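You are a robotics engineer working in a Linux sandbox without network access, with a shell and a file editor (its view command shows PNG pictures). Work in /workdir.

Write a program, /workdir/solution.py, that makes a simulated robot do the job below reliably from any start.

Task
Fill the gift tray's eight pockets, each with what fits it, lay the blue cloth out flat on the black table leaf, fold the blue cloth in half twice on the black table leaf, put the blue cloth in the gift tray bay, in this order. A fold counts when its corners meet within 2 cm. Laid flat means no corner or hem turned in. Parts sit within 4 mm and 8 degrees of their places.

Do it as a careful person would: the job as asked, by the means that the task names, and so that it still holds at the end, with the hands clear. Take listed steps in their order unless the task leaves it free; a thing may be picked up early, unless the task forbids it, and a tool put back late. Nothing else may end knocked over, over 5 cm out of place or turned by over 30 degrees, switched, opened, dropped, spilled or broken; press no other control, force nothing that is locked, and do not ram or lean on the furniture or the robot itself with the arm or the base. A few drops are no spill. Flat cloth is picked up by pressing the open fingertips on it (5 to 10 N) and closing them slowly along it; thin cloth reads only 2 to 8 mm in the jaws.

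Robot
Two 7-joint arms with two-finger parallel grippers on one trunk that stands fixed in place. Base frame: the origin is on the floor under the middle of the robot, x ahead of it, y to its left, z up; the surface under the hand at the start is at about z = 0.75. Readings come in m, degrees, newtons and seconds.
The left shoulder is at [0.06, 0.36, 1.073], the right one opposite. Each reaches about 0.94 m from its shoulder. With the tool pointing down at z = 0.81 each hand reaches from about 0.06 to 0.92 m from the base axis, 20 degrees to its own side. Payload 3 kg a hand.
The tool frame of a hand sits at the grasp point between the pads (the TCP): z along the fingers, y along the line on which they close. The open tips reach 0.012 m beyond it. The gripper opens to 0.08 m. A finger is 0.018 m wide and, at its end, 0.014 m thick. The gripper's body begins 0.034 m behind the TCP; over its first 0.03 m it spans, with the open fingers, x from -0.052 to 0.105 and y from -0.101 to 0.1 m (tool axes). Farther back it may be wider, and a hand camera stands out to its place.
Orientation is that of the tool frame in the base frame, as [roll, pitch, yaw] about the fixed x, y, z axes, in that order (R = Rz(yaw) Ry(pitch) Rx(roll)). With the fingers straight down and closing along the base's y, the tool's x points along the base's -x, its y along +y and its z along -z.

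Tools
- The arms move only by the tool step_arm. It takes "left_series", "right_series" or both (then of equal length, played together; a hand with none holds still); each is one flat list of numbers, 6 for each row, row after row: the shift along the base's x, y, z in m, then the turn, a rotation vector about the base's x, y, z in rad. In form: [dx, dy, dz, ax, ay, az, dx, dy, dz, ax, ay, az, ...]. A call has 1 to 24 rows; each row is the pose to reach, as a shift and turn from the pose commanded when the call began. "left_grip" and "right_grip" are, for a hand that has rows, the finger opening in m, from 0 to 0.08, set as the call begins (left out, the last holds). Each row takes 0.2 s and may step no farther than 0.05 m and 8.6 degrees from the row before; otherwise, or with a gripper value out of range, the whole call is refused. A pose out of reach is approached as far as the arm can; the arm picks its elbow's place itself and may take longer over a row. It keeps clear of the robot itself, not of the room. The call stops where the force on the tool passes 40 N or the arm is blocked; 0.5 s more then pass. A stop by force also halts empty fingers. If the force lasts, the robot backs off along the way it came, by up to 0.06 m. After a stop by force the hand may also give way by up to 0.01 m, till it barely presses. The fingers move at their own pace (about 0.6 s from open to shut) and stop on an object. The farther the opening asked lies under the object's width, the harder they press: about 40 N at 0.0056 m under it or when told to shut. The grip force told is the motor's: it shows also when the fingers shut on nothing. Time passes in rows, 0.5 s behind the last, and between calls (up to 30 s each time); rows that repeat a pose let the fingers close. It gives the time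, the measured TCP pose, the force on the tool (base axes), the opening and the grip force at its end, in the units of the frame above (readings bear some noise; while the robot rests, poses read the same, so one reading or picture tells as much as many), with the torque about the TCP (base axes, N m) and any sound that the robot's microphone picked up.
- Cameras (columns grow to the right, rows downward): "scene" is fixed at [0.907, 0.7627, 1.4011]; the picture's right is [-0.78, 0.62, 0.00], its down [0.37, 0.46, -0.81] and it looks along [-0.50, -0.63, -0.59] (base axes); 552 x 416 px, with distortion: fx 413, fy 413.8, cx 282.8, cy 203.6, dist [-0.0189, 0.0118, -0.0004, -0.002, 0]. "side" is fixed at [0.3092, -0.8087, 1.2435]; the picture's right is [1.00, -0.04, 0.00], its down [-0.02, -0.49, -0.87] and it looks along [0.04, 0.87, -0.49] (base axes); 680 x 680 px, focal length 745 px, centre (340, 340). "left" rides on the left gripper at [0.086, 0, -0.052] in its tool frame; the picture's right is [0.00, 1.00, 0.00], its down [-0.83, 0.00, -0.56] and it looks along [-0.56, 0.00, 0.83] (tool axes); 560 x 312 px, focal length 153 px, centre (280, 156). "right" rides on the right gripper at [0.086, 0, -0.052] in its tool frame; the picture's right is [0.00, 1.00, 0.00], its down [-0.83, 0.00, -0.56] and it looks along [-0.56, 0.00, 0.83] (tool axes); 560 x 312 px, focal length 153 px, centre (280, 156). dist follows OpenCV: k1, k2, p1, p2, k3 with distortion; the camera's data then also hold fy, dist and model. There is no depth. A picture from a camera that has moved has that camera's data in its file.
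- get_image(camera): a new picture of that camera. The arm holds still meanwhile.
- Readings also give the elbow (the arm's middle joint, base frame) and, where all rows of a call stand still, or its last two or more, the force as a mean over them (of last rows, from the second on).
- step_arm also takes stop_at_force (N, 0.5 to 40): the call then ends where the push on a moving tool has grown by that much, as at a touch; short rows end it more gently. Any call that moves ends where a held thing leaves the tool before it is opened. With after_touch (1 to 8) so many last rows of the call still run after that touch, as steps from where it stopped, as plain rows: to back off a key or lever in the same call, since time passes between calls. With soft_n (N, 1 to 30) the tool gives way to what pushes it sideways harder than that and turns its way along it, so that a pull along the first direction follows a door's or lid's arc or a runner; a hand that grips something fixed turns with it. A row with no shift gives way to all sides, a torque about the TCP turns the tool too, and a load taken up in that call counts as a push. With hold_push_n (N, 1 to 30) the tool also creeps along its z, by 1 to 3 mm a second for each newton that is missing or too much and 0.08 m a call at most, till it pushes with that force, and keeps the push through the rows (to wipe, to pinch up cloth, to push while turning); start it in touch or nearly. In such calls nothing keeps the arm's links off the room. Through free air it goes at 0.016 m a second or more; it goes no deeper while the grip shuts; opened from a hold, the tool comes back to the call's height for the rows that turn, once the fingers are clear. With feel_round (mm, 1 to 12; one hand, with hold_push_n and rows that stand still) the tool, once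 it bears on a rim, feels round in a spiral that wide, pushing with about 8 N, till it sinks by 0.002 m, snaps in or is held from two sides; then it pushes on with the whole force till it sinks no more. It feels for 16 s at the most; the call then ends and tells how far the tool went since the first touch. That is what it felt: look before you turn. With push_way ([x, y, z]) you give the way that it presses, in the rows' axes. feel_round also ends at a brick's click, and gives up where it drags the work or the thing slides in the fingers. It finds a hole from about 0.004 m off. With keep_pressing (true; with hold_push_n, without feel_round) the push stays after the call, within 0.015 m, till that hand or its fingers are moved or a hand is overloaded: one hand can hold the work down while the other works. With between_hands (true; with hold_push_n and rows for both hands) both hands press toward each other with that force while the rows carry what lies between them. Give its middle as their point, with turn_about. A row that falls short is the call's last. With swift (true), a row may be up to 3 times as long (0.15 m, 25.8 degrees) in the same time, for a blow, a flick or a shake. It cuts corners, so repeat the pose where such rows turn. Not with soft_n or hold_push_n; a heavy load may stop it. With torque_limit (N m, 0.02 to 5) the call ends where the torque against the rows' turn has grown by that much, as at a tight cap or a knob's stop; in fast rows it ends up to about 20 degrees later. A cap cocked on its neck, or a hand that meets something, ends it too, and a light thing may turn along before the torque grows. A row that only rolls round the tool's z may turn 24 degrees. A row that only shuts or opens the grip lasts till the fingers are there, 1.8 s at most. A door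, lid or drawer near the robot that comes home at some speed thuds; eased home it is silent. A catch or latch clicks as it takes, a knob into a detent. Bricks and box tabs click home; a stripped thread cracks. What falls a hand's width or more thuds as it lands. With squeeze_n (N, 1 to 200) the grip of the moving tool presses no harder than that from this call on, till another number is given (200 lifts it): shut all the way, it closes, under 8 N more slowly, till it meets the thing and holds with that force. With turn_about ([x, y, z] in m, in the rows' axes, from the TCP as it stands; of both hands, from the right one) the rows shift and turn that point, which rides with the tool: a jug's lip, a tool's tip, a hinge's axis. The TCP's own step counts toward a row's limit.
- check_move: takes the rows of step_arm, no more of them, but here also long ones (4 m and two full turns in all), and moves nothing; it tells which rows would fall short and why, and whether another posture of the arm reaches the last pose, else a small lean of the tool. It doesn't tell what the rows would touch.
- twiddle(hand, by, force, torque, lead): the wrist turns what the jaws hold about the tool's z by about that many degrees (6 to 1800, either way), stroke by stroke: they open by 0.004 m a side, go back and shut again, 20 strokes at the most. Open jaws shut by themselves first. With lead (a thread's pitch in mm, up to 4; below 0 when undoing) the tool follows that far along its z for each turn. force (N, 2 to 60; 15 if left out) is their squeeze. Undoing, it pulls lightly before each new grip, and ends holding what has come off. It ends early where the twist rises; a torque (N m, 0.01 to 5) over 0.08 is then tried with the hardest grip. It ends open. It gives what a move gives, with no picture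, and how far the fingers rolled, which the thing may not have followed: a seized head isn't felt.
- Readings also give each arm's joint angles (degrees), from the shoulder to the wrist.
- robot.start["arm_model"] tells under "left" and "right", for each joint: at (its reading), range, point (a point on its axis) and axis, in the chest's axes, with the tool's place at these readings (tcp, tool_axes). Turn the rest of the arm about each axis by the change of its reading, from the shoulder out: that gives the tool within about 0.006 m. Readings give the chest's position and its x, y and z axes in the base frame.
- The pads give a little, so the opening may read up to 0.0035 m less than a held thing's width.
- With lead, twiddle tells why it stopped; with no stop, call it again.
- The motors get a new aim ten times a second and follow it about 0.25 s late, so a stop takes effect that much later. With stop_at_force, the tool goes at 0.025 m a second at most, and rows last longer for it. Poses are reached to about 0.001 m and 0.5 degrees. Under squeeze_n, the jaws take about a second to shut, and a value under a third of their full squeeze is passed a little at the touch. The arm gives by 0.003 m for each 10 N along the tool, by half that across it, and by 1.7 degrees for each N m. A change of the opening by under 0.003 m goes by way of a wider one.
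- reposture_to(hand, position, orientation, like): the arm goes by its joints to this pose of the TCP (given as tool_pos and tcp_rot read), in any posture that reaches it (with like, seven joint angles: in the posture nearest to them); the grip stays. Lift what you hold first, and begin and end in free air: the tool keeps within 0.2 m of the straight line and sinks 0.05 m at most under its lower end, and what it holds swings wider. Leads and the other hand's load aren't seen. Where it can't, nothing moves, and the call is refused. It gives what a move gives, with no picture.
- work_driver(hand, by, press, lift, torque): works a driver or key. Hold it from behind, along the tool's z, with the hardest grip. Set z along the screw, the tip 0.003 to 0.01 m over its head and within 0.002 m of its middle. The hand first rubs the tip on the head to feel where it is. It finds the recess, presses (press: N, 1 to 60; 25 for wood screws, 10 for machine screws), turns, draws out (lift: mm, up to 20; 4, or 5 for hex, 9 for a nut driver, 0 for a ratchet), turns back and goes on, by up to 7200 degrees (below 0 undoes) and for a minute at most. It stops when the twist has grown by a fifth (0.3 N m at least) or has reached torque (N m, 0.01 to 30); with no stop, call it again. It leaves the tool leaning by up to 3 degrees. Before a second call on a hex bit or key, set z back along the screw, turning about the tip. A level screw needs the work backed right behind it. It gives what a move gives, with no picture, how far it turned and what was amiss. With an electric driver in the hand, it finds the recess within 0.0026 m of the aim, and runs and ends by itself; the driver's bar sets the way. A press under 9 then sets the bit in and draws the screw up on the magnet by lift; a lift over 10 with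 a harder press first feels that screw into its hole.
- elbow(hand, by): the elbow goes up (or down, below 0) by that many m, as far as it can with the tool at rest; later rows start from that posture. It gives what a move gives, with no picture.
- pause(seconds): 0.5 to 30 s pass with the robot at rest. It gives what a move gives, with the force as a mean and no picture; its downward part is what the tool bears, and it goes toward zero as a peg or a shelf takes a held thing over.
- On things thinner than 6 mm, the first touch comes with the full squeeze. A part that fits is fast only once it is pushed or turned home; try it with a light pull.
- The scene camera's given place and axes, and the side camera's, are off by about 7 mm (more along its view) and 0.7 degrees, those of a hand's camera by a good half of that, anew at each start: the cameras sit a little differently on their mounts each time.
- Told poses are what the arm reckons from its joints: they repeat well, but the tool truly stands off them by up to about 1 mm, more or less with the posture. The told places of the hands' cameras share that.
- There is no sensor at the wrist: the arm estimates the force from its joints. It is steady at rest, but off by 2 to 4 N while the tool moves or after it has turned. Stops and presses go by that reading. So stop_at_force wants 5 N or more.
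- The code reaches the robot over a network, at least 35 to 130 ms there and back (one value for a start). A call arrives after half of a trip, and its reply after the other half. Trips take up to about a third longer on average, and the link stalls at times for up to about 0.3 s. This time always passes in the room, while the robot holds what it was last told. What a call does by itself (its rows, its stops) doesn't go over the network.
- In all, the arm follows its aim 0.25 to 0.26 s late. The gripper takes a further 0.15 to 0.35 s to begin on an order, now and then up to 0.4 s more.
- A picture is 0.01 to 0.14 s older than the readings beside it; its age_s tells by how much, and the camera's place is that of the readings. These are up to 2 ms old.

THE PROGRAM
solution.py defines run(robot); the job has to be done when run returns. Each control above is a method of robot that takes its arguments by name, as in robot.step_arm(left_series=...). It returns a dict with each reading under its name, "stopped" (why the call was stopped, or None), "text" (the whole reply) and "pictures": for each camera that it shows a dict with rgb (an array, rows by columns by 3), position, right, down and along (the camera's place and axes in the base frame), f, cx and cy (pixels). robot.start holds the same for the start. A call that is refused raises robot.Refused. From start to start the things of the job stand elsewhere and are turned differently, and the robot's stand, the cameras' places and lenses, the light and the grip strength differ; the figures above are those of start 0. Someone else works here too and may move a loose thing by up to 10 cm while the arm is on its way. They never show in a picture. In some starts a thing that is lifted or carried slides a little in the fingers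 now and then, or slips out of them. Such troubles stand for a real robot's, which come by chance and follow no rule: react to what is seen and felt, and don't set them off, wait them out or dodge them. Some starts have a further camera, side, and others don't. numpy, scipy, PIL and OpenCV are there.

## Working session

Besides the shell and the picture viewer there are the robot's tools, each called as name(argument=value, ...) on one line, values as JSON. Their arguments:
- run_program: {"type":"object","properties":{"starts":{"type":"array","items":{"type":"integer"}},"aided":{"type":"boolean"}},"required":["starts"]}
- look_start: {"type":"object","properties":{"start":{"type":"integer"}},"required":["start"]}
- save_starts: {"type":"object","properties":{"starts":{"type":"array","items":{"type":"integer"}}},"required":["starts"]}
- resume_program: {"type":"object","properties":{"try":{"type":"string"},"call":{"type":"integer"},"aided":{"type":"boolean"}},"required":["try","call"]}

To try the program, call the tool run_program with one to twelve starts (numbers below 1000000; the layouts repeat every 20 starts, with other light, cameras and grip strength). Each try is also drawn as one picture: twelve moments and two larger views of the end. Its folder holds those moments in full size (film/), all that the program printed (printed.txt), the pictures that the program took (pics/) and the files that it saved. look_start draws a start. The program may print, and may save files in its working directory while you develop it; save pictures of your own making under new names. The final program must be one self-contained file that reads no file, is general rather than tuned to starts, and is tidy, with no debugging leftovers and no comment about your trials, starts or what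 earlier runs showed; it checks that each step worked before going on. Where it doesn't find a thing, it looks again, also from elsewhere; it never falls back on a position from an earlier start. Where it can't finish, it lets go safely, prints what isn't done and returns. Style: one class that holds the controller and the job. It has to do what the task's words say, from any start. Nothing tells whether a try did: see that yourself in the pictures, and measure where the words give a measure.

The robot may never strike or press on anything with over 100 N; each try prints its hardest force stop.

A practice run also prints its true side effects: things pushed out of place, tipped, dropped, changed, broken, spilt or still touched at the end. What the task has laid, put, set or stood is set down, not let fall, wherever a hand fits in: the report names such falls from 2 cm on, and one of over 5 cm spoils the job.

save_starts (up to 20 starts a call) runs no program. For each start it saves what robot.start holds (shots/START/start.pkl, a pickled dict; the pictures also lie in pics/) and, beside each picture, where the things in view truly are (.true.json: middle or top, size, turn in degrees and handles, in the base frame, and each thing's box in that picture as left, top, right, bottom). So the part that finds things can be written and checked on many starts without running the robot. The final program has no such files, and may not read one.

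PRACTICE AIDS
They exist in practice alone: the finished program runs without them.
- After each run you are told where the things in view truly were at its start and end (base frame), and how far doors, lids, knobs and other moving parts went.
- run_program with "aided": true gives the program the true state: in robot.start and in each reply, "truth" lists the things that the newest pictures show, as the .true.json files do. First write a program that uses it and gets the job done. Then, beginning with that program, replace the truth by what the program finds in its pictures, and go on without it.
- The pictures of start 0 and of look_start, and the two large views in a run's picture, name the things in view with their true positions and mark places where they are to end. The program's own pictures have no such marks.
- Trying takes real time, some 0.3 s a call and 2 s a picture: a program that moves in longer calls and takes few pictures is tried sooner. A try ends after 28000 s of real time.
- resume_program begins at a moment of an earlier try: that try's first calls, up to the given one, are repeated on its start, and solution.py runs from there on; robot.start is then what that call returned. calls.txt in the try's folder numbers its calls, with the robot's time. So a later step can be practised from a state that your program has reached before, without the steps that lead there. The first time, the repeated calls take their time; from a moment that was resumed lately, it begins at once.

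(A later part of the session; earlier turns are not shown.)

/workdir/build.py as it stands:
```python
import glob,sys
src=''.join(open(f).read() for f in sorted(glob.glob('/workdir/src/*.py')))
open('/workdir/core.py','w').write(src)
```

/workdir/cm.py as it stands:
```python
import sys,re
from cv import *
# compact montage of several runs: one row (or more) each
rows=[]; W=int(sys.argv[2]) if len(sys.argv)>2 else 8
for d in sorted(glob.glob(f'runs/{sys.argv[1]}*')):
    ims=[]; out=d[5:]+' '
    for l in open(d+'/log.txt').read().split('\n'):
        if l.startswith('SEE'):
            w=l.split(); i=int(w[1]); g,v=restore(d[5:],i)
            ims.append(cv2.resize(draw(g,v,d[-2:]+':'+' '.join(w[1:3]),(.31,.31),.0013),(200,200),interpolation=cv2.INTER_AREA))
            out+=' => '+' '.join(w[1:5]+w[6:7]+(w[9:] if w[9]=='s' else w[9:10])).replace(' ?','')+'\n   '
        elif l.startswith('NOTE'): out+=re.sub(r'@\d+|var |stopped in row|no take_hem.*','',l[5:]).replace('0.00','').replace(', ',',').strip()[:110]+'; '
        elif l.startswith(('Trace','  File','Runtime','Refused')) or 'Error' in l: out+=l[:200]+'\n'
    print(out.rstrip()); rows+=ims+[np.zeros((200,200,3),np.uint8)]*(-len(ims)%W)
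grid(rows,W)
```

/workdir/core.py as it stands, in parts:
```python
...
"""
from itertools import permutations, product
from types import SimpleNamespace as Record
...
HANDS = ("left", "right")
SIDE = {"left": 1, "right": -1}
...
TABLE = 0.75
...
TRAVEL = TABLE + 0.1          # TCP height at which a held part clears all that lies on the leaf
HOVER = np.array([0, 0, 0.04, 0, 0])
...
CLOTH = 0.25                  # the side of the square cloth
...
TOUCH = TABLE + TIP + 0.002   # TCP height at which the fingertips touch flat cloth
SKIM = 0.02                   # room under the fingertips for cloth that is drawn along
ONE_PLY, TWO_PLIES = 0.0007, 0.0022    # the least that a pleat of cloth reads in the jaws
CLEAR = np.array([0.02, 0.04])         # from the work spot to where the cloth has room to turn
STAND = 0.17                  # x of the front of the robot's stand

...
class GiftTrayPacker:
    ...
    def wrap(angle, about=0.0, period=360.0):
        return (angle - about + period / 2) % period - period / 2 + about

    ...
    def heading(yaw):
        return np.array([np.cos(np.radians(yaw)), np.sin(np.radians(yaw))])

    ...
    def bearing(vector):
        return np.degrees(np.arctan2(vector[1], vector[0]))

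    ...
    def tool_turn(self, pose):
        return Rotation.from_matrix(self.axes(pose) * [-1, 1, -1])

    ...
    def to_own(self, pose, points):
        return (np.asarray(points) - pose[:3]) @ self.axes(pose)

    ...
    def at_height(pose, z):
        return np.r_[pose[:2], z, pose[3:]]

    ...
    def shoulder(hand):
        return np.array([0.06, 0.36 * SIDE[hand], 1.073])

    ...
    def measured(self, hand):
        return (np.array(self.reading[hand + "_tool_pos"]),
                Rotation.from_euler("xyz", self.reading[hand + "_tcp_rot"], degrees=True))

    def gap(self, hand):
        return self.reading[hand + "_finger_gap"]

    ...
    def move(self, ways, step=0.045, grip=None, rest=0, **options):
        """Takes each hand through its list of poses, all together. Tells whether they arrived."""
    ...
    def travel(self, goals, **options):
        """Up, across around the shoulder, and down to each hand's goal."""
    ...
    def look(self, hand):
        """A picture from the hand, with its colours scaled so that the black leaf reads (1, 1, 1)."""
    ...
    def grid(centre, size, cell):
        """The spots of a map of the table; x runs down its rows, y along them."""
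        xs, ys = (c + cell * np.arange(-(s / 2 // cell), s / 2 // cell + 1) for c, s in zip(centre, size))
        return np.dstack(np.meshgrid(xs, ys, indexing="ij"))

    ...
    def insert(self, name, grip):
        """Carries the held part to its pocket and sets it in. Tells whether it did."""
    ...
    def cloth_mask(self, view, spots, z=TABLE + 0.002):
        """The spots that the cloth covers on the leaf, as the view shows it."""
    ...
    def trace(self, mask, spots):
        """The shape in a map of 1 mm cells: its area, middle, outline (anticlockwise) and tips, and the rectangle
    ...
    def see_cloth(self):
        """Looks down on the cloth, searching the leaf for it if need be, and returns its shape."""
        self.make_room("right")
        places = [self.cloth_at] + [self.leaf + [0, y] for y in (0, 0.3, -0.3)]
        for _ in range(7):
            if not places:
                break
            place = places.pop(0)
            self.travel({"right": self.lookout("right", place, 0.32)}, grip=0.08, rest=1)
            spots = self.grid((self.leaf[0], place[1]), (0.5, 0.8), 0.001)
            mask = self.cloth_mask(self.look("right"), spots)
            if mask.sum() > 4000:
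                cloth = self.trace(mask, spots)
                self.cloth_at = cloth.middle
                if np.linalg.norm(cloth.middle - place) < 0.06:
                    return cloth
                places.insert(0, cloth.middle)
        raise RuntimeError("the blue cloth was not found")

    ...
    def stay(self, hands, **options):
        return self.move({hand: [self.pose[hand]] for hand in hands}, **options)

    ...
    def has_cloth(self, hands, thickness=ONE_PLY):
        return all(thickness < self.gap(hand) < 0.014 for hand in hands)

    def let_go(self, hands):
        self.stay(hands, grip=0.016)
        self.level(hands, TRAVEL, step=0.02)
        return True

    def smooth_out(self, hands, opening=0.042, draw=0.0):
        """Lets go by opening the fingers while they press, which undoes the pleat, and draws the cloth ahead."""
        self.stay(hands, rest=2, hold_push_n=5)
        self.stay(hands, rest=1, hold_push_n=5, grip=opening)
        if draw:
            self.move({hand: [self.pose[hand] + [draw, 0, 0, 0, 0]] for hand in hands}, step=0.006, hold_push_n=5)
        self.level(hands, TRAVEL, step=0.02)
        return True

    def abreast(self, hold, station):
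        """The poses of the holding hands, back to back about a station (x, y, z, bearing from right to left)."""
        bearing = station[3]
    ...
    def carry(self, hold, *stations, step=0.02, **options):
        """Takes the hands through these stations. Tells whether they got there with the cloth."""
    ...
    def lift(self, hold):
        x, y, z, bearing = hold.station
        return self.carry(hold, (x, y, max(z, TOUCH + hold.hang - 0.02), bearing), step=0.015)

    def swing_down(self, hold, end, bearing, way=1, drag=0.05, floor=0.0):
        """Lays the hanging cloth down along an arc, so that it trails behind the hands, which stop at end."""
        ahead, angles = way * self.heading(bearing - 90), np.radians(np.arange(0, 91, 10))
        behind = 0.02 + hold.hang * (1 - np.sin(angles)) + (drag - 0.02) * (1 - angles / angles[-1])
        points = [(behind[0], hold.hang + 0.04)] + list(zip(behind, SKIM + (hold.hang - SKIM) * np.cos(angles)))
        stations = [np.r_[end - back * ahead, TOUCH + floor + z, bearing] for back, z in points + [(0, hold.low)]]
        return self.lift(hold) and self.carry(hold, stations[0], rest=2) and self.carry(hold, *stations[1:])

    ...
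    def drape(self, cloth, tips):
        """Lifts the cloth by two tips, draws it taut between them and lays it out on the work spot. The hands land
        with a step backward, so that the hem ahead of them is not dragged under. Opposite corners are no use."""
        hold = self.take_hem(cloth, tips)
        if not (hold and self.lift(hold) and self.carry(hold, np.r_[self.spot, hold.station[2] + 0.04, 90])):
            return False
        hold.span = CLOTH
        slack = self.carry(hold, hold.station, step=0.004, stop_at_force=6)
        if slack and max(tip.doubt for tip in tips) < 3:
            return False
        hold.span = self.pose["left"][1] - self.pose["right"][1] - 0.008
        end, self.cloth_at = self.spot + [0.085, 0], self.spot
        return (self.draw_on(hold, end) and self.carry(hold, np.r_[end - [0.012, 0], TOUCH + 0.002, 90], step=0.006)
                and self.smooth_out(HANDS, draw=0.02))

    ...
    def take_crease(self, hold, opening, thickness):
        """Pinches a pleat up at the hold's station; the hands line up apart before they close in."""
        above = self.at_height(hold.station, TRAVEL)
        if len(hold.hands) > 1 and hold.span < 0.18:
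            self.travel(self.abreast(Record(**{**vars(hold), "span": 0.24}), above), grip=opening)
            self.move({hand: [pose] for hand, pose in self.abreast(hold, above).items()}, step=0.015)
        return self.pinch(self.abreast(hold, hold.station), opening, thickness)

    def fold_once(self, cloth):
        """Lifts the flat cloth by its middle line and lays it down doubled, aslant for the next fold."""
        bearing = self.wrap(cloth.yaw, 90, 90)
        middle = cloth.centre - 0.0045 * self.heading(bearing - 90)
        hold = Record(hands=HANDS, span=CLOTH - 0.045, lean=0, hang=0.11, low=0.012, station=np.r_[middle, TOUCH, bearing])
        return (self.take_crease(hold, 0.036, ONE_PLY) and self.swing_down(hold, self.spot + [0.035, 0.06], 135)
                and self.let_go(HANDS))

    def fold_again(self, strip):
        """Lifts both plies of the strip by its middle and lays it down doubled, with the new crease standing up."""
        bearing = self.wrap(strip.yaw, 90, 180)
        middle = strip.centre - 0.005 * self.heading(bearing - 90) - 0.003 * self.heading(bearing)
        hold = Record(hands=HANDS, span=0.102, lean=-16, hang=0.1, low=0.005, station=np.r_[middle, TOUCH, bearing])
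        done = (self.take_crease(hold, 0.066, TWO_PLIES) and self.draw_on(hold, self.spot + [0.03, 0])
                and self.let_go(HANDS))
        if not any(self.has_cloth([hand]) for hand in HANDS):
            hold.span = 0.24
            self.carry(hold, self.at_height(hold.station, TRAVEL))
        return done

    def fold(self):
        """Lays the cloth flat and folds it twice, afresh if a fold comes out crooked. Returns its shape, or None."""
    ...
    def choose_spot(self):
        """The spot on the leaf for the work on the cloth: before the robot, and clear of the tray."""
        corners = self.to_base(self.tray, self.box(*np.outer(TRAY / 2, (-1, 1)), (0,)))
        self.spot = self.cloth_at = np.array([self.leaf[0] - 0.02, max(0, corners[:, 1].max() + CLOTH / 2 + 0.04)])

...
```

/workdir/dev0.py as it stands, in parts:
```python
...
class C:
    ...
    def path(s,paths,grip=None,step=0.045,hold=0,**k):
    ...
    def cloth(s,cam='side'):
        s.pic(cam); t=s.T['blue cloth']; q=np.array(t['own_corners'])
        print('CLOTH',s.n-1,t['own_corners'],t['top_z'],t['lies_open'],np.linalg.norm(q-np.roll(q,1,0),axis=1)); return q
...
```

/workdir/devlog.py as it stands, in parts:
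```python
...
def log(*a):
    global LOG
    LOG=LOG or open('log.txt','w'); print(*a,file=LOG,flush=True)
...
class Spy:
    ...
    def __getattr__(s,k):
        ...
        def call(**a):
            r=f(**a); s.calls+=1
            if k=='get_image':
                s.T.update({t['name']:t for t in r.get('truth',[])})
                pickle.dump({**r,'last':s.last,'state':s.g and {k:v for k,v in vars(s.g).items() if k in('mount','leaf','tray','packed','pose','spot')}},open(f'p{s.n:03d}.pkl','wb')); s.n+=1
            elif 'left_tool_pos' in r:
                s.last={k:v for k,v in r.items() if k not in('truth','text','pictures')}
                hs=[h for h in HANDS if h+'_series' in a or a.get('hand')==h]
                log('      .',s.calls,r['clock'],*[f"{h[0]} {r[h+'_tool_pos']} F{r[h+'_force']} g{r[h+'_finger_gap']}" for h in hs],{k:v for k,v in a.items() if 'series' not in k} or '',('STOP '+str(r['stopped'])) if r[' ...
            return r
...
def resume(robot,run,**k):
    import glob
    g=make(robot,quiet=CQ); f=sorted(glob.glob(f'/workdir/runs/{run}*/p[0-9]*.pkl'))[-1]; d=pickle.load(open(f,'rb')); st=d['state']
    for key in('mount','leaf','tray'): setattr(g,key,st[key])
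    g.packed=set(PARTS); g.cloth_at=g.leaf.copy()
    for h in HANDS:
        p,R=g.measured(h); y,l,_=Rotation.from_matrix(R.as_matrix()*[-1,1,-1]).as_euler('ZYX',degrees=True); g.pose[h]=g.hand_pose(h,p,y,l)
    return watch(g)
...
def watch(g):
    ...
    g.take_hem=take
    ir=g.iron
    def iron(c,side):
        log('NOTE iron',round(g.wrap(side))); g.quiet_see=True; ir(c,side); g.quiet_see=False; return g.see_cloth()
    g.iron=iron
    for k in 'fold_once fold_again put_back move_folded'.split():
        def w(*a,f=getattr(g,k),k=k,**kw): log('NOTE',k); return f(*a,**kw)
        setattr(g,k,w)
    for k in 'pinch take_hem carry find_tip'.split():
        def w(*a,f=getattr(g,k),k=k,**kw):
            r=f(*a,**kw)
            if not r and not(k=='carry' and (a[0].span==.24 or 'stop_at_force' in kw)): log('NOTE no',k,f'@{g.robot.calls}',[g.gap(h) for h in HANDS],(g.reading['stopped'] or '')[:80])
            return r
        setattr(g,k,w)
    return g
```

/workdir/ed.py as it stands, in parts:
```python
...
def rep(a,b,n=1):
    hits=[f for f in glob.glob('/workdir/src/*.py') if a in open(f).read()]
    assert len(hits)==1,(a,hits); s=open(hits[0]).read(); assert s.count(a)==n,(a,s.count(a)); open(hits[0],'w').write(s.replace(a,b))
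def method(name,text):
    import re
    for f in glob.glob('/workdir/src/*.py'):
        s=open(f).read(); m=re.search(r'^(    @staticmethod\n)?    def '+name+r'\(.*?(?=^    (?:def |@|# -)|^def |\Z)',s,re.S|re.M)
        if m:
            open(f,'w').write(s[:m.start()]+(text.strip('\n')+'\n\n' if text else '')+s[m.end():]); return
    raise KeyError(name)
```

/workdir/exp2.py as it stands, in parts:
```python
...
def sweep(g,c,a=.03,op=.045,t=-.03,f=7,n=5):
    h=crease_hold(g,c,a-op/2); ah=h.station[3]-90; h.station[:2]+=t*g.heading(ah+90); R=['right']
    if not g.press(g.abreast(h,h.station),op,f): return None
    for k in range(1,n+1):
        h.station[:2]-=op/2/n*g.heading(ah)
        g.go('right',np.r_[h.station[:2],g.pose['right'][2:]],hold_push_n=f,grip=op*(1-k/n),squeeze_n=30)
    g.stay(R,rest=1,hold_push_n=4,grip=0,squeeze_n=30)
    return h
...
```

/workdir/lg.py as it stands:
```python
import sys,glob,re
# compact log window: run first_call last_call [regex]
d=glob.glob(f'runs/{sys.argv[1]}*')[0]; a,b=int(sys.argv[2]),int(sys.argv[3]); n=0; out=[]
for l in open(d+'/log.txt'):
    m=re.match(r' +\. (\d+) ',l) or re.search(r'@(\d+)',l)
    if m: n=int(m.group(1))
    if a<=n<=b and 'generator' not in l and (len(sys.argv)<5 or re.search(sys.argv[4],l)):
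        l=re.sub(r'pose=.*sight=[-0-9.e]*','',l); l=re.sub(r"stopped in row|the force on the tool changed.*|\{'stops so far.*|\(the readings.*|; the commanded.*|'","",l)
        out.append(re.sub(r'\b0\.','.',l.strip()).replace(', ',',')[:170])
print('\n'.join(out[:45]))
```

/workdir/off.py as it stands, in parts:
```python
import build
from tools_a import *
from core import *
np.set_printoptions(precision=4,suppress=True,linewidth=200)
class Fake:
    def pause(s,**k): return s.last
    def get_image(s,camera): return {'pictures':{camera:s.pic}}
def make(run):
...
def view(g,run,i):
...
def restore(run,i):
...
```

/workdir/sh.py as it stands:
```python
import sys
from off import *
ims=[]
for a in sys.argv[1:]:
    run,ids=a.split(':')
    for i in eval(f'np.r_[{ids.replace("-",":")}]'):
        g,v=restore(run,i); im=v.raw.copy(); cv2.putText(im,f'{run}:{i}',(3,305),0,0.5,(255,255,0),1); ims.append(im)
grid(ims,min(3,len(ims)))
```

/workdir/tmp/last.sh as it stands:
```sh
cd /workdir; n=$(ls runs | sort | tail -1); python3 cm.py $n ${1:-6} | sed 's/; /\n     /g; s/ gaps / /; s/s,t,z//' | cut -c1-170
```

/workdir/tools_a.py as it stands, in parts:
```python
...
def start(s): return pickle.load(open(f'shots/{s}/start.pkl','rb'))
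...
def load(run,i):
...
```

View /workdir/tmp/a.png

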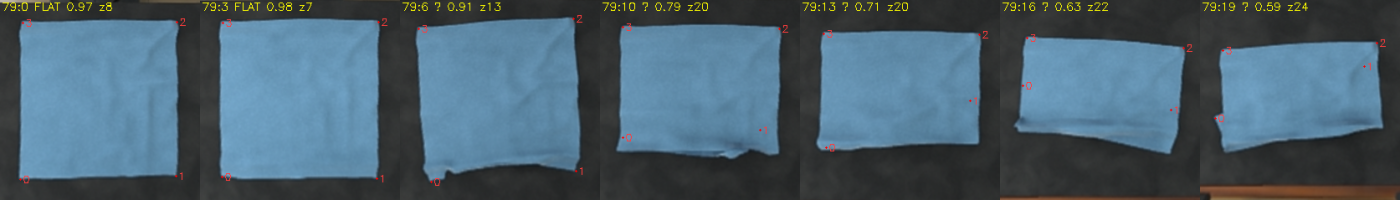

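```bash
cd /workdir; python3 - <<'E'
import pickle
for r,ids in (('047_start42',(97,111,113,115,116,153,156)),('047_start77',(112,145)),('047_start79',(83,)),('047_start61',(157,))):
  for i in ids:
    d=pickle.load(open(f'/workdir/runs/{r}/p{i:03d}.pkl','rb'))['last']; print(r,i,d['left_joint angles'],d['left_elbow'],d['right_joint angles'])
s=pickle.load(open('/workdir/shots/0/start.pkl','rb'))
print([j['range'] for j in s['arm_model']['left']['joints']] if 'joints' in s['arm_model']['left'] else s['arm_model']['left'])
E
sed -n '541,545p' runs/047_start42/calls.txt | cut -c1-250; grep -n 'NOTE no carry' -B4 runs/047_start42/log.txt | tail -5 | cut -c1-330; grep -c 'NOTE no carry' runs/04[1-7]*/log.txt | grep -v ':0'
```

```text
047_start42 97 [-161.9, 38.6, 129.9, 148.8, -32.5, 62.7, -8.0] [-0.068, 0.468, 1.353] [-99.7, -35.8, 115.6, 100.9, 36.4, 86.2, 4.7]
047_start42 111 [-63.6, -27.9, 28.4, 150.3, 15.9, 56.0, -46.9] [0.0581, 0.2673, 1.3859] [-96.3, -51.7, 107.5, 88.6, 51.5, 97.2, 5.6]
047_start42 113 [-66.0, -28.7, 30.7, 150.2, 17.1, 56.7, -47.8] [0.062, 0.2609, 1.384] [-96.4, -51.7, 107.6, 88.8, 51.6, 97.2, 5.4]
047_start42 115 [-66.0, -28.7, 30.7, 150.2, 17.0, 56.7, -47.8] [0.062, 0.2609, 1.384] [-99.0, -51.7, 109.4, 86.1, 50.9, 97.5, 6.1]
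047_start42 116 [-47.9, -25.7, 13.1, 150.6, 6.9, 54.8, -39.8] [0.0299, 0.2988, 1.393] [-98.4, -52.2, 108.5, 86.7, 51.6, 97.7, 5.3]
047_start42 153 [-66.3, -29.0, 31.0, 150.5, 17.6, 56.2, -48.3] [0.0619, 0.259, 1.3841] [-101.6, -49.0, 114.4, 84.8, 47.6, 95.6, 8.1]
047_start42 156 [-49.6, -25.8, 14.8, 150.5, 7.6, 55.2, -40.7] [0.034, 0.296, 1.3921] [-103.7, -41.8, 120.8, 89.2, 40.5, 90.7, 10.0]
047_start77 112 [-54.4, -26.7, 19.7, 151.0, 10.4, 54.4, -42.9] [0.0397, 0.2849, 1.3899] [-5.2, 9.0, 48.9, 121.5, 7.6, 66.8, 40.6]
047_start77 145 [-61.0, -27.8, 26.1, 150.6, 14.2, 55.5, -46.0] [0.0519, 0.2708, 1.387] [-64.9, -34.4, 96.5, 117.9, 43.7, 83.1, 12.1]
047_start79 83 [-56.8, -26.8, 21.9, 150.3, 11.6, 55.8, -43.7] [0.0452, 0.281, 1.39] [24.2, 36.0, 8.6, 76.6, 5.2, 84.8, 30.6]
047_start61 157 [-45.3, -25.5, 10.5, 151.0, 6.1, 54.1, -39.1] [0.0269, 0.3049, 1.393] [23.1, 49.2, 12.5, 54.9, 0.8, 93.9, 32.7]
{'at': [4.01, -16.82, 5.13, 148.6, 1.99, 48.1, 7.53], 'range': [[-164.0, 164.0], [-99.0, 99.0], [-164.0, 164.0], [6.0, 174.0], [-164.0, 164.0], [-33.0, 179.0], [-209.0, 119.0]], 'point': [[0.06, 0.36, 0.0], [0.06, 0.36, 0.0], [-0.0312, 0.3664, 0.3025], [0.0468, 0.3535, 0.3263], [0.3845, 0.3056, 0.1316], [0.3845, 0.3056, 0.1316], [0.4719, 0.2939, 0.0247]], 'axis': [[0.0, 0.0, -1.0], [0.07, 0.9975, 0.0], [0.2886, -0.0202, -0.9572], [0.1551, 0.9876, 0.0259], [-0.7386, 0.0985, 0.6669], [0.1322, 0.9912, 0.0], [-0.0013, 0.0002, 1.0]], 'slides': [False, False, False, False, False, False, False], 'tcp': [0.472, 0.2939, -0.0753], 'tool_axes': [[-1.0, 0.0011, -0.0013], [0.0011, 1.0, -0.0002], [0.0013, -0.0002, -1.0]]}
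541 925.7 s step_arm
542 927.6 s step_arm
543 930.6 s step_arm
544 932.8 s step_arm
545 934.0 s step_arm
1863-   take_hem (cloth, ({index=0, place=[0.3921, -0.0945], angle=96.74, inward=37.28, doubt=0.4743}, {index=625, place=[0.4449, 0.1338], angle=102.6, inward=-60.81, doubt=1.262})) -> {hands=(left, right), span=0.1654, lean=0, hang=0.25, low=0.02, station=[0.5552, 0.0148, 0.764, 106.1215]} @950
1864-NOTE held 0.165 [0.002, 0.002] @950
1865-      . 951 1901.8 l [0.5322, 0.0944, 0.7674] F[-2.5, 0.8, -2.2] g0.002 r [0.5782, -0.0646, 0.7755] F[0.0, -0.3, -1.3] g0.002   
1866-   carry ({hands=(left, right), span=0.1654, lean=0, hang=0.25, low=0.02, station=[0.5552, 0.0148, 0.994, 106.1215]}, (0.5552, 0.01478, 0.994, 106.1)) -> False @951
1867:NOTE no carry @951 [0.002, 0.002] 
runs/041_start37/log.txt:3
runs/041_start41/log.txt:1
runs/041_start46/log.txt:2
runs/045_start57/log.txt:1
runs/045_start66/log.txt:2
runs/047_start42/log.txt:2
runs/047_start47/log.txt:2
runs/047_start77/log.txt:2
```

```bash
cd /workdir; cat ed.py; cp -r src tmp/src_054; python3 - <<'E'
from ed import *
method('park','''    def straighten(self, hand):
        """Brings the elbow back over the arm if it has drifted aside."""
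        joints, pose = self.reading[hand + "_joint angles"], self.pose[hand]
        if abs(joints[2]) > 25:
            outward = self.bearing(pose[:3] - self.shoulder(hand))
            like = [-SIDE[hand] * outward, 0, 0, joints[3], 0, joints[5], SIDE[hand] * (pose[3] - outward)]
            with suppress(self.robot.Refused):
                self.reading = self.robot.reposture_to(hand=hand, position=pose[:3].tolist(), like=[float(a) for a in like],
                                                       orientation=self.tool_turn(pose).as_euler("xyz", degrees=True).tolist())

    def park(self, hand):
        """Puts the hand aside, with its elbow up."""
        goal = np.array([0.38, 0.58 * SIDE[hand], TABLE + 0.28, 0, 0])
        if np.abs(self.pose[hand] - goal).max() > 0.01 and self.travel({hand: goal}):
            self.straighten(hand)
''')
rep('from itertools import','from contextlib import suppress\nfrom itertools import',1)
rep('''            spots = self.grid((self.leaf[0], place[1]), (0.5, 0.8), 0.001)
''','''            self.straighten("right")
            spots = self.grid((self.leaf[0], place[1]), (0.5, 0.8), 0.001)
''',1)
rep('self.carry(hold, np.r_[end - [0.012, 0], TOUCH + 0.002, 90], step=0.006)','self.carry(hold, np.r_[end, TOUCH + 0.002, 90], step=0.006)',1)
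rep(''' on the work spot. The hands land
        with a step backward, so that the hem ahead of them is not dragged under. Opposite corners are no use."""''',''' on the work spot.
        Opposite corners, which stay slack, are no use."""''',1)
method('swing_down','''    def swing_down(self, hold, end, bearing, floor=0.0):
        """Lands the hanging cloth on a slope that begins gently, so that it trails behind the hands, which stop at end."""
        slope = ((0.22, hold.hang + 0.035), (0.21, hold.hang + 0.012), (0.13, hold.hang - 0.01), (0.09, hold.hang - 0.03),
                 (0.03, SKIM), (0, hold.low))
        stations = [np.r_[end - back * self.heading(bearing - 90), TOUCH + floor + z, bearing] for back, z in slope]
        self.lift(hold)
        self.carry(hold, stations[0], rest=2)
        return self.has_cloth(hold.hands) and self.carry(hold, *stations[1:])
''')
E
python3 build.py; python3 - <<'E'
import re
s=open('/workdir/devlog.py').read()
s=s.replace("""if r['stopped'] else '',{k:v""","""if r['stopped'] else '',' '.join(l for l in r['text'].split('\\n') if 'short' in l or 'reach' in l)[:300],{k:v""")
s=s.replace("(g.reading['stopped'] or '')[:80])","(g.reading['stopped'] or g.reading['text'].replace('\\n',' '))[:120] if k=='carry' else '')")
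s+='''
def probe(g,label,cams=('right',)):
    for cam in cams: g.look(cam)
    t=g.robot.T['blue cloth']; q=np.array(t['own_corners']); hs=[h for h in HANDS if g.gap(h)<.015] or ['right']
    m=np.mean([g.measured(h)[0] for h in hs],0); o=g.to_own(np.r_[m[:2],TABLE,g.pose['right'][3]-90,0],q)*1e3
    log('NOTE',label,g.robot.n-1,f'@{g.robot.calls}',[round(g.gap(h)*1e4) for h in hs],*[str(a).replace(' ','') for a in o.T.round().astype(int).tolist()],round((m[2]-TOUCH)*1e3))
def instrument(g):
    tc,lg=g.take_crease,g.let_go
    def take(h,op,th):
        r=tc(h,op,th)
        if r and h.hang<.2: probe(g,'pinched',h.hands)
        return r
    def let(hs): probe(g,'landed'); return lg(hs)
    g.take_crease,g.let_go=take,let
    return g
'''
open('/workdir/devlog.py','w').write(s)
E
cat > solution.py <<'E'
import sys; sys.path.insert(0,'/workdir')
from exp2 import *
def run(robot):
    try:
        g=instrument(resume(robot,'047_start79')); g.choose_spot(); c=g.see_cloth(); R=['right']
        log('NOTE',g.reading['right_joint angles'],g.reading['left_joint angles'])
        sd=g.swing_down
        g.swing_down=lambda h,e,b,**k: sd(h,g.spot+[.045,.09],b,**k)
        g.fold_once(c); c=g.see_cloth()
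        g.draw_on=lambda h,e: sd(h,g.spot+[.08,0],90)
        g.fold_again(c); c=g.see_cloth()
        for t in(0,0,0):
            h=sweep(g,c,t=t); probe(g,'pinched'); g.lift(h); g.carry(h,h.station+[0,0,.06,0],rest=2); probe(g,'hang')
            sd(h,g.spot+[.08,t],90); g.let_go(R); c=g.see_cloth()
            log('NOTE',g.reading['right_joint angles'],g.reading['left_joint angles'])
    except Exception: log(traceback.format_exc()); print('EXC')
E
```

```text
import glob
def rep(a,b,n=1):
    hits=[f for f in glob.glob('/workdir/src/*.py') if a in open(f).read()]
    assert len(hits)==1,(a,hits); s=open(hits[0]).read(); assert s.count(a)==n,(a,s.count(a)); open(hits[0],'w').write(s.replace(a,b))
def method(name,text):
    import re
    for f in glob.glob('/workdir/src/*.py'):
        s=open(f).read(); m=re.search(r'^(    @staticmethod\n)?    def '+name+r'\(.*?(?=^    (?:def |@|# -)|^def |\Z)',s,re.S|re.M)
        if m:
            open(f,'w').write(s[:m.start()]+(text.strip('\n')+'\n\n' if text else '')+s[m.end():]); return
    raise KeyError(name)
```

resume_program(try="047_start79", call=322, aided=true)

```text
start 79: the program ran to its end; ended at 618 s after 43 calls; force stops 0; side effects: none; picture: runs/055_start79/film.png
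truly, at the start (base frame, m): gift tray middle [0.58, -0.331, 0.758], turned 87.0 degrees; cleaner bottle middle [0.672, 0.016, 0.763], turned -86.0 degrees; mini driver middle [0.463, 0.165, 0.758], turned -165.0 degrees; lens brush middle [0.599, 0.19, 0.759], turned 42.0 degrees; gel pot middle [0.464, 0.07, 0.761], turned -25.0 degrees; pad pot middle [0.678, 0.185, 0.76], turned 44.0 degrees; screw vial middle [0.734, 0.078, 0.763], turned 171.0 degrees; hook box middle [0.607, 0.063, 0.759], turned -133.0 degrees; wax cube middle [0.573, 0.333, 0.761], turned 33.0 degrees; blue cloth middle [0.56, -0.078, 0.764], its own corners [[0.536, 0.016, 0.751], [0.543, -0.088, 0.75], [0.607, -0.204, 0.751], [0.629, 0.003, 0.751]], 39% lying open; black table leaf top [0.568, -0.05, 0.75], turned -90.0 degrees; gift tray bay top [0.521, -0.328, 0.753], turned 87.0 degrees; left temple arm middle [0.8, -0.209, 0.779], turned to -0.0 degrees (shut 85.0, open 0.0); corner tab middle [0.804, 0.162, 0.805], turned to 0.0 degrees (shut 0.0, open 90.0); corner tab middle [0.803, 0.16, 0.803], turned to 0.0 degrees (shut 0.0, open 90.0); box near end wall middle [0.796, 0.116, 0.806], turned to 3.0 degrees (shut 0.0, open 90.0)
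truly, at the end (base frame, m): gift tray middle [0.578, -0.333, 0.758], turned 87.0 degrees; cleaner bottle middle [0.65, -0.373, 0.767], turned 87.0 degrees; mini driver middle [0.612, -0.377, 0.762], turned 87.0 degrees; lens brush middle [0.617, -0.283, 0.763], turned 87.0 degrees; gel pot middle [0.658, -0.275, 0.765], turned 137.0 degrees; pad pot middle [0.693, -0.313, 0.764], turned 23.0 degrees; screw vial middle [0.701, -0.27, 0.767], turned 150.0 degrees; hook box middle [0.69, -0.402, 0.763], turned -93.0 degrees; wax cube middle [0.692, -0.357, 0.765], turned -3.0 degrees; blue cloth middle [0.627, 0.134, 0.754], its own corners [[0.562, 0.075, 0.751], [0.579, 0.075, 0.752], [0.578, 0.073, 0.752], [0.578, 0.07, 0.751]], 27% lying open; black table leaf top [0.568, -0.05, 0.75], turned -90.0 degrees; gift tray bay top [0.519, -0.33, 0.753], turned 87.0 degrees; corner tab middle [0.791, 0.069, 0.807], turned to 5.0 degrees (shut 0.0, open 90.0); corner tab middle [0.791, 0.067, 0.804], turned to 0.0 degrees (shut 0.0, open 90.0); box near end wall middle [0.796, 0.116, 0.806], turned to 3.0 degrees (shut 0.0, open 90.0); box near end wall middle [0.795, 0.114, 0.803], turned to 0.0 degrees (shut 0.0, open 90.0)
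truly, parts that move: left temple arm turns from 85 (shut) to 0 (open) degrees: -0 at the start, -0 to -0 on the way, -0 at the end; corner tab turns from 0 (shut) to 90 (open) degrees: 0 at the start, 0 to 5 on the way, 5 at the end; corner tab turns from 0 (shut) to 90 (open) degrees: 0 at the start, 0 to 0 on the way, 0 at the end; box near end wall turns from 0 (shut) to 90 (open) degrees: 3 at the start, 0 to 3 on the way, 0 at the end; box near end wall turns from 0 (shut) to 90 (open) degrees: 3 at the start, 3 to 3 on the way, 3 at the end; box near end wall turns from 0 (shut) to 90 (open) degrees: 0 at the start, 0 to 0 on the way, 0 at the end
EXC
```

```bash
cd /workdir; sh tmp/last.sh 7
```

```text
055_start79  => 0 FLAT @4 0.97 [247,247] [241,239,239,244]
   [24.0,34.6,8.4,78.8,5.9,84.3,30.3] [-55.4,-27.0,20.4,150.8,11.4,55.1,-43.4]
     fold_once
     pinched 2  [20,20] [111,107,-102,-102] [-126,118,124,-120] [1,2,1,1] 0
     landed 3  [20,20] [-100,-98,-102,-109] [-127,117,121,-121] [1,1,1,2] 10
      => 4 STRIP @20 0.49 [127,256] s [-52,-51,-54,-60] t [-127,116,121,-121] z [1,1,1,1]
   fold_again
     pinched 6  [32,36] [103,-82,-87,94] [-50,-44,-50,-54] [1,1,1,1] 2
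     landed 7  [32,32] [-106,-86,-85,-92] [-26,-39,-45,-36] [1,1,1,1] 5
      => 9 SQUARE @41 0.27 [133,136] s [-12,5,4,4] t [2,2,0,-3] z [1,2,2,1] MAX 17
   pinched 10  [448] [12,13,15,18] [-77,-60,-62,-62] [1,2,2,1] 220
     Traceback (most recent call last):
  File "solution.py", line 13, in run
  File "/workdir/core.py", line 1049, in lift
AttributeError: 'NoneType' object has no attribute 'station'
```

View /workdir/tmp/a.png

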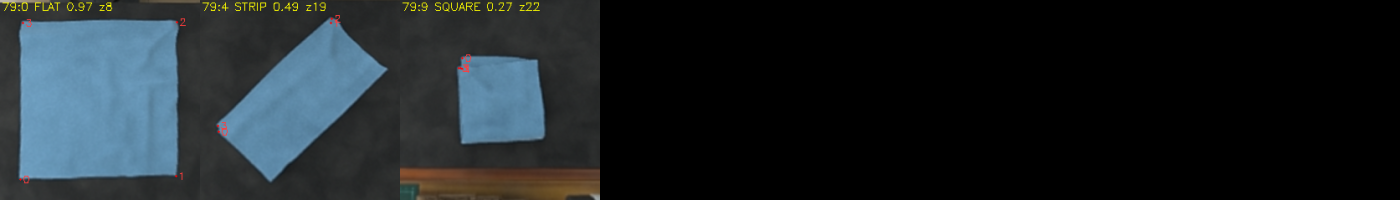

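```bash
cd /workdir; python3 sh.py 055_start79:1,2,3,5,6,7; python3 lg.py 055_start79 33 43 | grep '^\.' | cut -c1-260
```

```text
. 34 603.3 l [.6243,.0528,.7694] F[1.6,-.8,1.2] g0.016 r [.623,-.0514,.7681] F[3.9,-1.8,-1.3] g0.0164 {left_grip: .016,right_grip: .016}
. 35 604.9 l [.625,.0526,.8498] F[1.9,-.5,-1.0] g0.016 r [.6236,-.0525,.8476] F[2.1,-2.0,-1.5] g0.0164
. 36 606.2 l [.6242,.1209,.8504] F[2.0,-.7,-.4] g0.016 r [.6238,-.1218,.8479] F[4.0,-1.6,-1.1] g0.0164
. 37 610.0 l [.3803,.5816,1.0303] F[.4,1.1,-1.2] g0.016
. 38 614.6 r [.6177,.0549,.9897] F[-.7,.3,.5] g0.08 {right_grip: .08}
. 40 616.1 r [.6385,.0912,.9895] F[-2.3,.5,2.5] g0.08 {right_grip: .08}  right hand out of reach,approached as far as the arm can: row 3 (row 3: the arm is stretched; sho
. 42 617.6 r [.6385,.0918,.9836] F[-.3,-.5,1.1] g0.0448 {right_grip: .045}  right hand out of reach,approached as far as the arm can: row 2 (row 2: the arm is stretched; 
```

View /workdir/tmp/a.png

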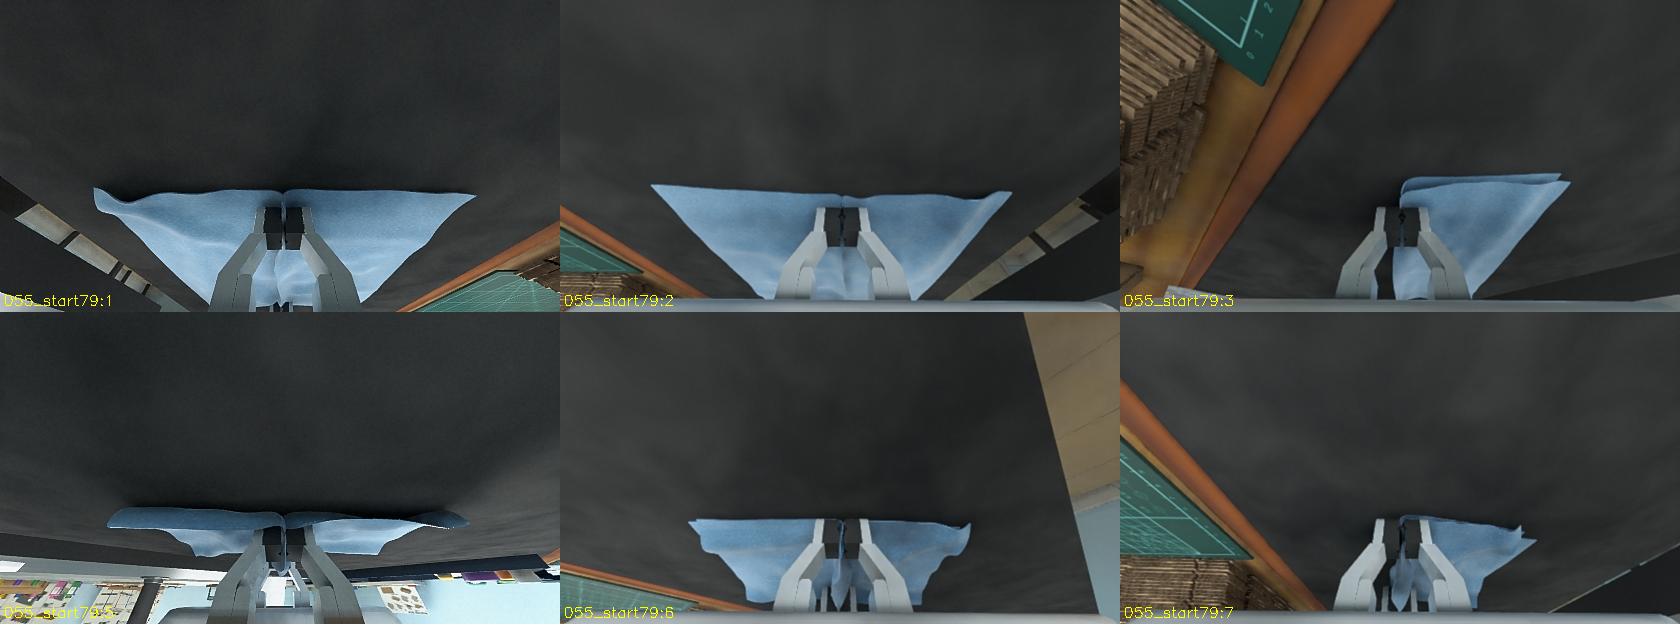

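```bash
cd /workdir; python3 - <<'E'
from ed import *
method('let_go','''    def let_go(self, hands):
        """Eases the fingers apart, and opens them wider once their tips are off the cloth."""
        self.stay(hands, grip=0.016)
        self.move({hand: [self.pose[hand] + HOVER / 4] for hand in hands}, grip=0.045, rest=2)
        self.level(hands, TRAVEL, step=0.02)
        return True

    def press_crease(self, hold):
        """Lets go of a crease, tips it over ahead with the finger behind it, and presses it flat."""
        self.stay(hold.hands, grip=0.02)
        start, ahead = hold.station, self.heading(hold.station[3] - 90)
        self.carry(hold, *(np.r_[start[:2] + far * ahead, TOUCH + z, start[3]] for far, z in ((0.02, 0.013), (0.03, 0.006))), step=0.008)
        self.stay(hold.hands, rest=3, hold_push_n=7)
        self.level(hold.hands, TRAVEL, step=0.02)
        return True
''')
method('find_tip','''    def corners(self, cloth, ahead):
        """Where the sides of a nearly rectangular cloth meet: ahead right, ahead left, behind left, behind right."""
        lines = []
        for side in self.wrap(cloth.yaw, ahead, 90) + np.arange(-90, 270, 90):
            out, along = self.heading(side), self.heading(side + 90)
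            across, depth = (cloth.outline - cloth.centre) @ along, (cloth.outline - cloth.centre) @ out
            own = (depth > depth.max() - 0.025) & (np.abs(across) < across.max() - 0.018)
            slope, level = np.polyfit(across[own], depth[own], 1)
            lines.append(np.r_[out - slope * along, level])
        meetings = np.stack([lines, np.roll(lines, -1, 0)], 1)
        return cloth.centre + np.linalg.solve(meetings[..., :2], meetings[..., 2:])[..., 0]

    def find_tip(self, cloth, place, inward):
        """The tip of the cloth that is most like one expected at that place."""
        return min(cloth.tips, key=lambda tip: (np.linalg.norm(tip.place - place) / 0.015 + min(tip.doubt, 4) / 2
                                                + abs(self.wrap(tip.inward - inward)) / 30))
''')
method('fold_once','''    def fold_once(self, cloth):
        """Lifts the flat cloth by its middle line and lays it down doubled, aslant for the next fold."""
        corners = self.corners(cloth, 0)
        bearing = (self.bearing((1, 1, -1, -1) @ corners) + 90 + self.bearing((-1, 1, 1, -1) @ corners)) / 2
        middle = corners.mean(0) - 0.0045 * self.heading(bearing - 90)
        hold = Record(hands=HANDS, span=CLOTH - 0.045, lean=0, hang=0.11, low=0.012, station=np.r_[middle, TOUCH, bearing])
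        return (self.take_crease(hold, 0.038, ONE_PLY) and self.swing_down(hold, self.spot + [0.035, 0.08], 135)
                and self.press_crease(hold))
''')
method('fold_again','''    def fold_again(self, strip):
        """Lifts both plies of the strip by its middle and lays it down doubled, with the new crease standing up."""
        corners = self.corners(strip, -45)
        bearing = self.bearing(corners[0] - corners[3]) + 90
        middle = corners[::3].mean(0) + 0.06 * self.heading(bearing) - OFF2 * self.heading(bearing - 90)
        hold = Record(hands=HANDS, span=0.102, lean=-16, hang=0.1, low=0.008, station=np.r_[middle, TOUCH, bearing])
        done = (self.take_crease(hold, 0.066, TWO_PLIES) and self.swing_down(hold, self.spot + [0.07, -0.02], 90)
                and self.let_go(HANDS))
        if not any(self.has_cloth([hand]) for hand in HANDS):
            hold.span = 0.24
            self.carry(hold, self.at_height(hold.station, TRAVEL))
        return done
''')
rep('STAND = 0.17 ','OFF2 = 0.002\nSTAND = 0.17 ',1)
E
python3 build.py; cat > tmp/o8.py <<'E'
import sys; sys.path.insert(0,'/workdir')
from off import *
for r,i,a in (('047_start79',82,0),('047_start61',157,0),('047_start77',112,0),('047_start77',145,0),('047_start42',115,0),('047_start79',84,-45),('047_start61',158,-45),('047_start77',113,-45),('055_start79',4,-45)):
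    g,v=restore(r,i); t=v.T['blue cloth']; sp=g.grid((g.leaf[0],0),(.5,.8),.001); c=g.trace(g.cloth_mask(v,sp),sp); K=g.corners(c,a); Q=np.array(t['own_corners'])[:,:2]
    R=np.c_[g.heading(a),g.heading(a+90)]
    print(r,i,[((K[np.linalg.norm(K-q,axis=1).argmin()]-q)@R*1e3).round().astype(int).tolist() for q in Q[np.argsort([np.linalg.norm(K-q,axis=1).argmin() for q in Q])]],
       'tips',[((min(c.tips,key=lambda t:np.linalg.norm(t.place-q)).place-q)@R*1e3).round().astype(int).tolist() for q in Q[np.argsort([np.linalg.norm(K-q,axis=1).argmin() for q in Q])]])
E
python3 tmp/o8.py; sed -i "s/def let(hs): probe(g,'landed'); return lg(hs)/def let(hs): probe(g,'landed'); return lg(hs)\n    pc=g.press_crease\n    def pcr(h): probe(g,'landed'); return pc(h)\n    g.press_crease=pcr/" devlog.py
cat > solution.py <<'E'
import sys; sys.path.insert(0,'/workdir')
from exp2 import *
def run(robot):
    try:
        g=instrument(resume(robot,'047_start79')); g.choose_spot(); c=g.see_cloth(); R=['right']
        g.fold_once(c); c=g.see_cloth()
        g.fold_again(c); c=g.see_cloth()
        for t in(0,0,0):
            h=sweep(g,c,t=t); probe(g,'pinched'); g.lift(h); g.carry(h,h.station+[0,0,.06,0],rest=2); probe(g,'hang')
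            g.swing_down(h,g.spot+[.07,t-.02],90); g.let_go(R); c=g.see_cloth()
    except Exception: log(traceback.format_exc()); print('EXC')
E
```

```text
047_start79 82 [[0, -1], [-2, 3], [-3, -1], [-2, -4]] tips [[-1, -3], [-1, 0], [-1, -1], [-2, -2]]
047_start61 157 [[-3, -5], [1, 1], [-4, 8], [1, -1]] tips [[2, 2], [0, 2], [-2, 6], [1, 1]]
047_start77 112 [[0, -4], [1, 1], [-4, 1], [-4, 0]] tips [[0, -1], [0, 1], [-2, 1], [0, 0]]
047_start77 145 [[3, 1], [2, 5], [-4, 1], [-4, -1]] tips [[0, 0], [-1, 5], [-2, 1], [-1, -3]]
047_start42 115 [[4, -2], [2, 1], [-2, 4], [-4, -2]] tips [[0, -1], [-1, 2], [-2, 1], [-3, -4]]
047_start79 84 [[1, -7], [6, -4], [-5, -8], [-1, -6]] tips [[0, -4], [5, -1], [-7, -3], [-3, -1]]
047_start61 158 [[9, -3], [3, 3], [-7, -3], [-2, -8]] tips [[8, -5], [2, 1], [-5, 1], [0, -5]]
047_start77 113 [[7, 0], [-1, -5], [-10, -3], [-1, -27]] tips [[6, 2], [-2, -2], [-1, -2], [8, -26]]
055_start79 4 [[0, -12], [6, -4], [-6, -9], [-2, -6]] tips [[-4, -10], [2, -1], [-8, -4], [-3, -1]]
```

resume_program(try="047_start79", call=322, aided=true)

```text
start 79: the program ran to its end; ended at 723 s after 110 calls; force stops 0; side effects: none; picture: runs/056_start79/film.png
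truly, at the start (base frame, m): gift tray middle [0.58, -0.331, 0.758], turned 87.0 degrees; cleaner bottle middle [0.672, 0.016, 0.763], turned -86.0 degrees; mini driver middle [0.463, 0.165, 0.758], turned -165.0 degrees; lens brush middle [0.599, 0.19, 0.759], turned 42.0 degrees; gel pot middle [0.464, 0.07, 0.761], turned -25.0 degrees; pad pot middle [0.678, 0.185, 0.76], turned 44.0 degrees; screw vial middle [0.734, 0.078, 0.763], turned 171.0 degrees; hook box middle [0.607, 0.063, 0.759], turned -133.0 degrees; wax cube middle [0.573, 0.333, 0.761], turned 33.0 degrees; blue cloth middle [0.56, -0.078, 0.764], its own corners [[0.536, 0.016, 0.751], [0.543, -0.088, 0.75], [0.607, -0.204, 0.751], [0.629, 0.003, 0.751]], 39% lying open; black table leaf top [0.568, -0.05, 0.75], turned -90.0 degrees; gift tray bay top [0.521, -0.328, 0.753], turned 87.0 degrees; left temple arm middle [0.8, -0.209, 0.779], turned to -0.0 degrees (shut 85.0, open 0.0); corner tab middle [0.804, 0.162, 0.805], turned to 0.0 degrees (shut 0.0, open 90.0); corner tab middle [0.803, 0.16, 0.803], turned to 0.0 degrees (shut 0.0, open 90.0); box near end wall middle [0.796, 0.116, 0.806], turned to 3.0 degrees (shut 0.0, open 90.0)
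truly, at the end (base frame, m): gift tray middle [0.578, -0.333, 0.758], turned 87.0 degrees; cleaner bottle middle [0.65, -0.373, 0.767], turned 87.0 degrees; mini driver middle [0.612, -0.377, 0.762], turned 87.0 degrees; lens brush middle [0.617, -0.283, 0.763], turned 87.0 degrees; gel pot middle [0.658, -0.275, 0.765], turned 137.0 degrees; pad pot middle [0.693, -0.313, 0.764], turned 23.0 degrees; screw vial middle [0.701, -0.27, 0.767], turned 150.0 degrees; hook box middle [0.69, -0.402, 0.763], turned -93.0 degrees; wax cube middle [0.692, -0.357, 0.765], turned -3.0 degrees; blue cloth middle [0.542, -0.013, 0.761], its own corners [[0.532, -0.033, 0.751], [0.446, 0.013, 0.752], [0.526, -0.092, 0.751], [0.495, -0.052, 0.752]], 30% lying open; black table leaf top [0.568, -0.05, 0.75], turned -90.0 degrees; gift tray bay top [0.519, -0.33, 0.753], turned 87.0 degrees; corner tab middle [0.791, 0.069, 0.807], turned to 5.0 degrees (shut 0.0, open 90.0); corner tab middle [0.791, 0.067, 0.804], turned to 0.0 degrees (shut 0.0, open 90.0); box near end wall middle [0.796, 0.116, 0.806], turned to 3.0 degrees (shut 0.0, open 90.0); box near end wall middle [0.795, 0.114, 0.803], turned to 0.0 degrees (shut 0.0, open 90.0)
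truly, parts that move: left temple arm turns from 85 (shut) to 0 (open) degrees: -0 at the start, -0 to -0 on the way, -0 at the end; corner tab turns from 0 (shut) to 90 (open) degrees: 0 at the start, 0 to 5 on the way, 5 at the end; corner tab turns from 0 (shut) to 90 (open) degrees: 0 at the start, 0 to 0 on the way, 0 at the end; box near end wall turns from 0 (shut) to 90 (open) degrees: 3 at the start, 0 to 3 on the way, 0 at the end; box near end wall turns from 0 (shut) to 90 (open) degrees: 3 at the start, 3 to 3 on the way, 3 at the end; box near end wall turns from 0 (shut) to 90 (open) degrees: 0 at the start, 0 to 0 on the way, 0 at the end
```

```bash
cd /workdir; sh tmp/last.sh 7
```

```text
056_start79  => 0 FLAT @4 0.97 [247,247] [241,239,239,244]
   fold_once
     pinched 2  [20,20] [111,108,-101,-102] [-123,121,126,-118] [1,2,1,1] -1
     landed 3  [20,20] [-101,-99,-102,-107] [-126,118,124,-119] [1,1,1,2] 11
     no carry  [0.02,0.02] clock: 557.9 left_tool_pos: [0.5272,0.1745,0.7681] left_tcp_rot: [179.8,0.2,135.1] left_
      => 4 STRIP @22 0.5 [128,255] s [-57,-56,-56,-59] t [-127,117,123,-120] z [1,1,1,2]
   fold_again
     pinched 6  [28,28] [104,-92,-93,93] [-53,-53,-54,-56] [1,1,1,1] 1
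     landed 7  [28,28] [-106,-92,-95,-85] [-47,-57,-57,-59] [1,1,1,1] 7
      => 9 SQUARE @44 0.27 [129,134] s [-12,2,0,10] t [8,-1,-1,-4] z [1,1,1,1] MAX 25
   pinched 10  [100] [-107,-93,-95,-85] [-50,-59,-58,-61] [1,1,1,1] 1
     hang 11  [100] [10,7,-3,15] [-42,-43,-52,-42] [11,29,34,19] 133
     landed 12  [100] [-120,-104,-102,-103] [-46,-46,-54,-53] [1,3,2,2] 10
      => 13 SQUARE @66 0.27 [127,138] s [-13,3,5,4] t [4,4,-4,-3] z [1,3,2,2] MAX 20
   pinched 14  [100] [-107,-91,-88,-89] [-54,-53,-61,-61] [1,3,2,1] 1
     hang 15  [96] [9,2,-2,14] [-41,-47,-48,-42] [10,27,32,21] 134
     landed 16  [96] [-112,-101,-98,-100] [-52,-53,-56,-52] [1,3,2,1] 11
      => 17 SQUARE @88 0.27 [127,134] s [-9,2,5,3] t [1,0,-3,1] z [1,2,2,1] MAX 15
   pinched 18  [88] [-103,-92,-89,-91] [-56,-57,-60,-56] [1,2,2,1] 0
     hang 19  [84] [-30,-25,-25,23] [-24,-27,-60,-31] [1,1,45,17] 135
     landed 20  [84] [-82,-168,-91,-120] [-12,35,-69,-31] [1,2,1,2] 12
      => 21 @110 0.3 [137,190] [98,132,51,42]
```

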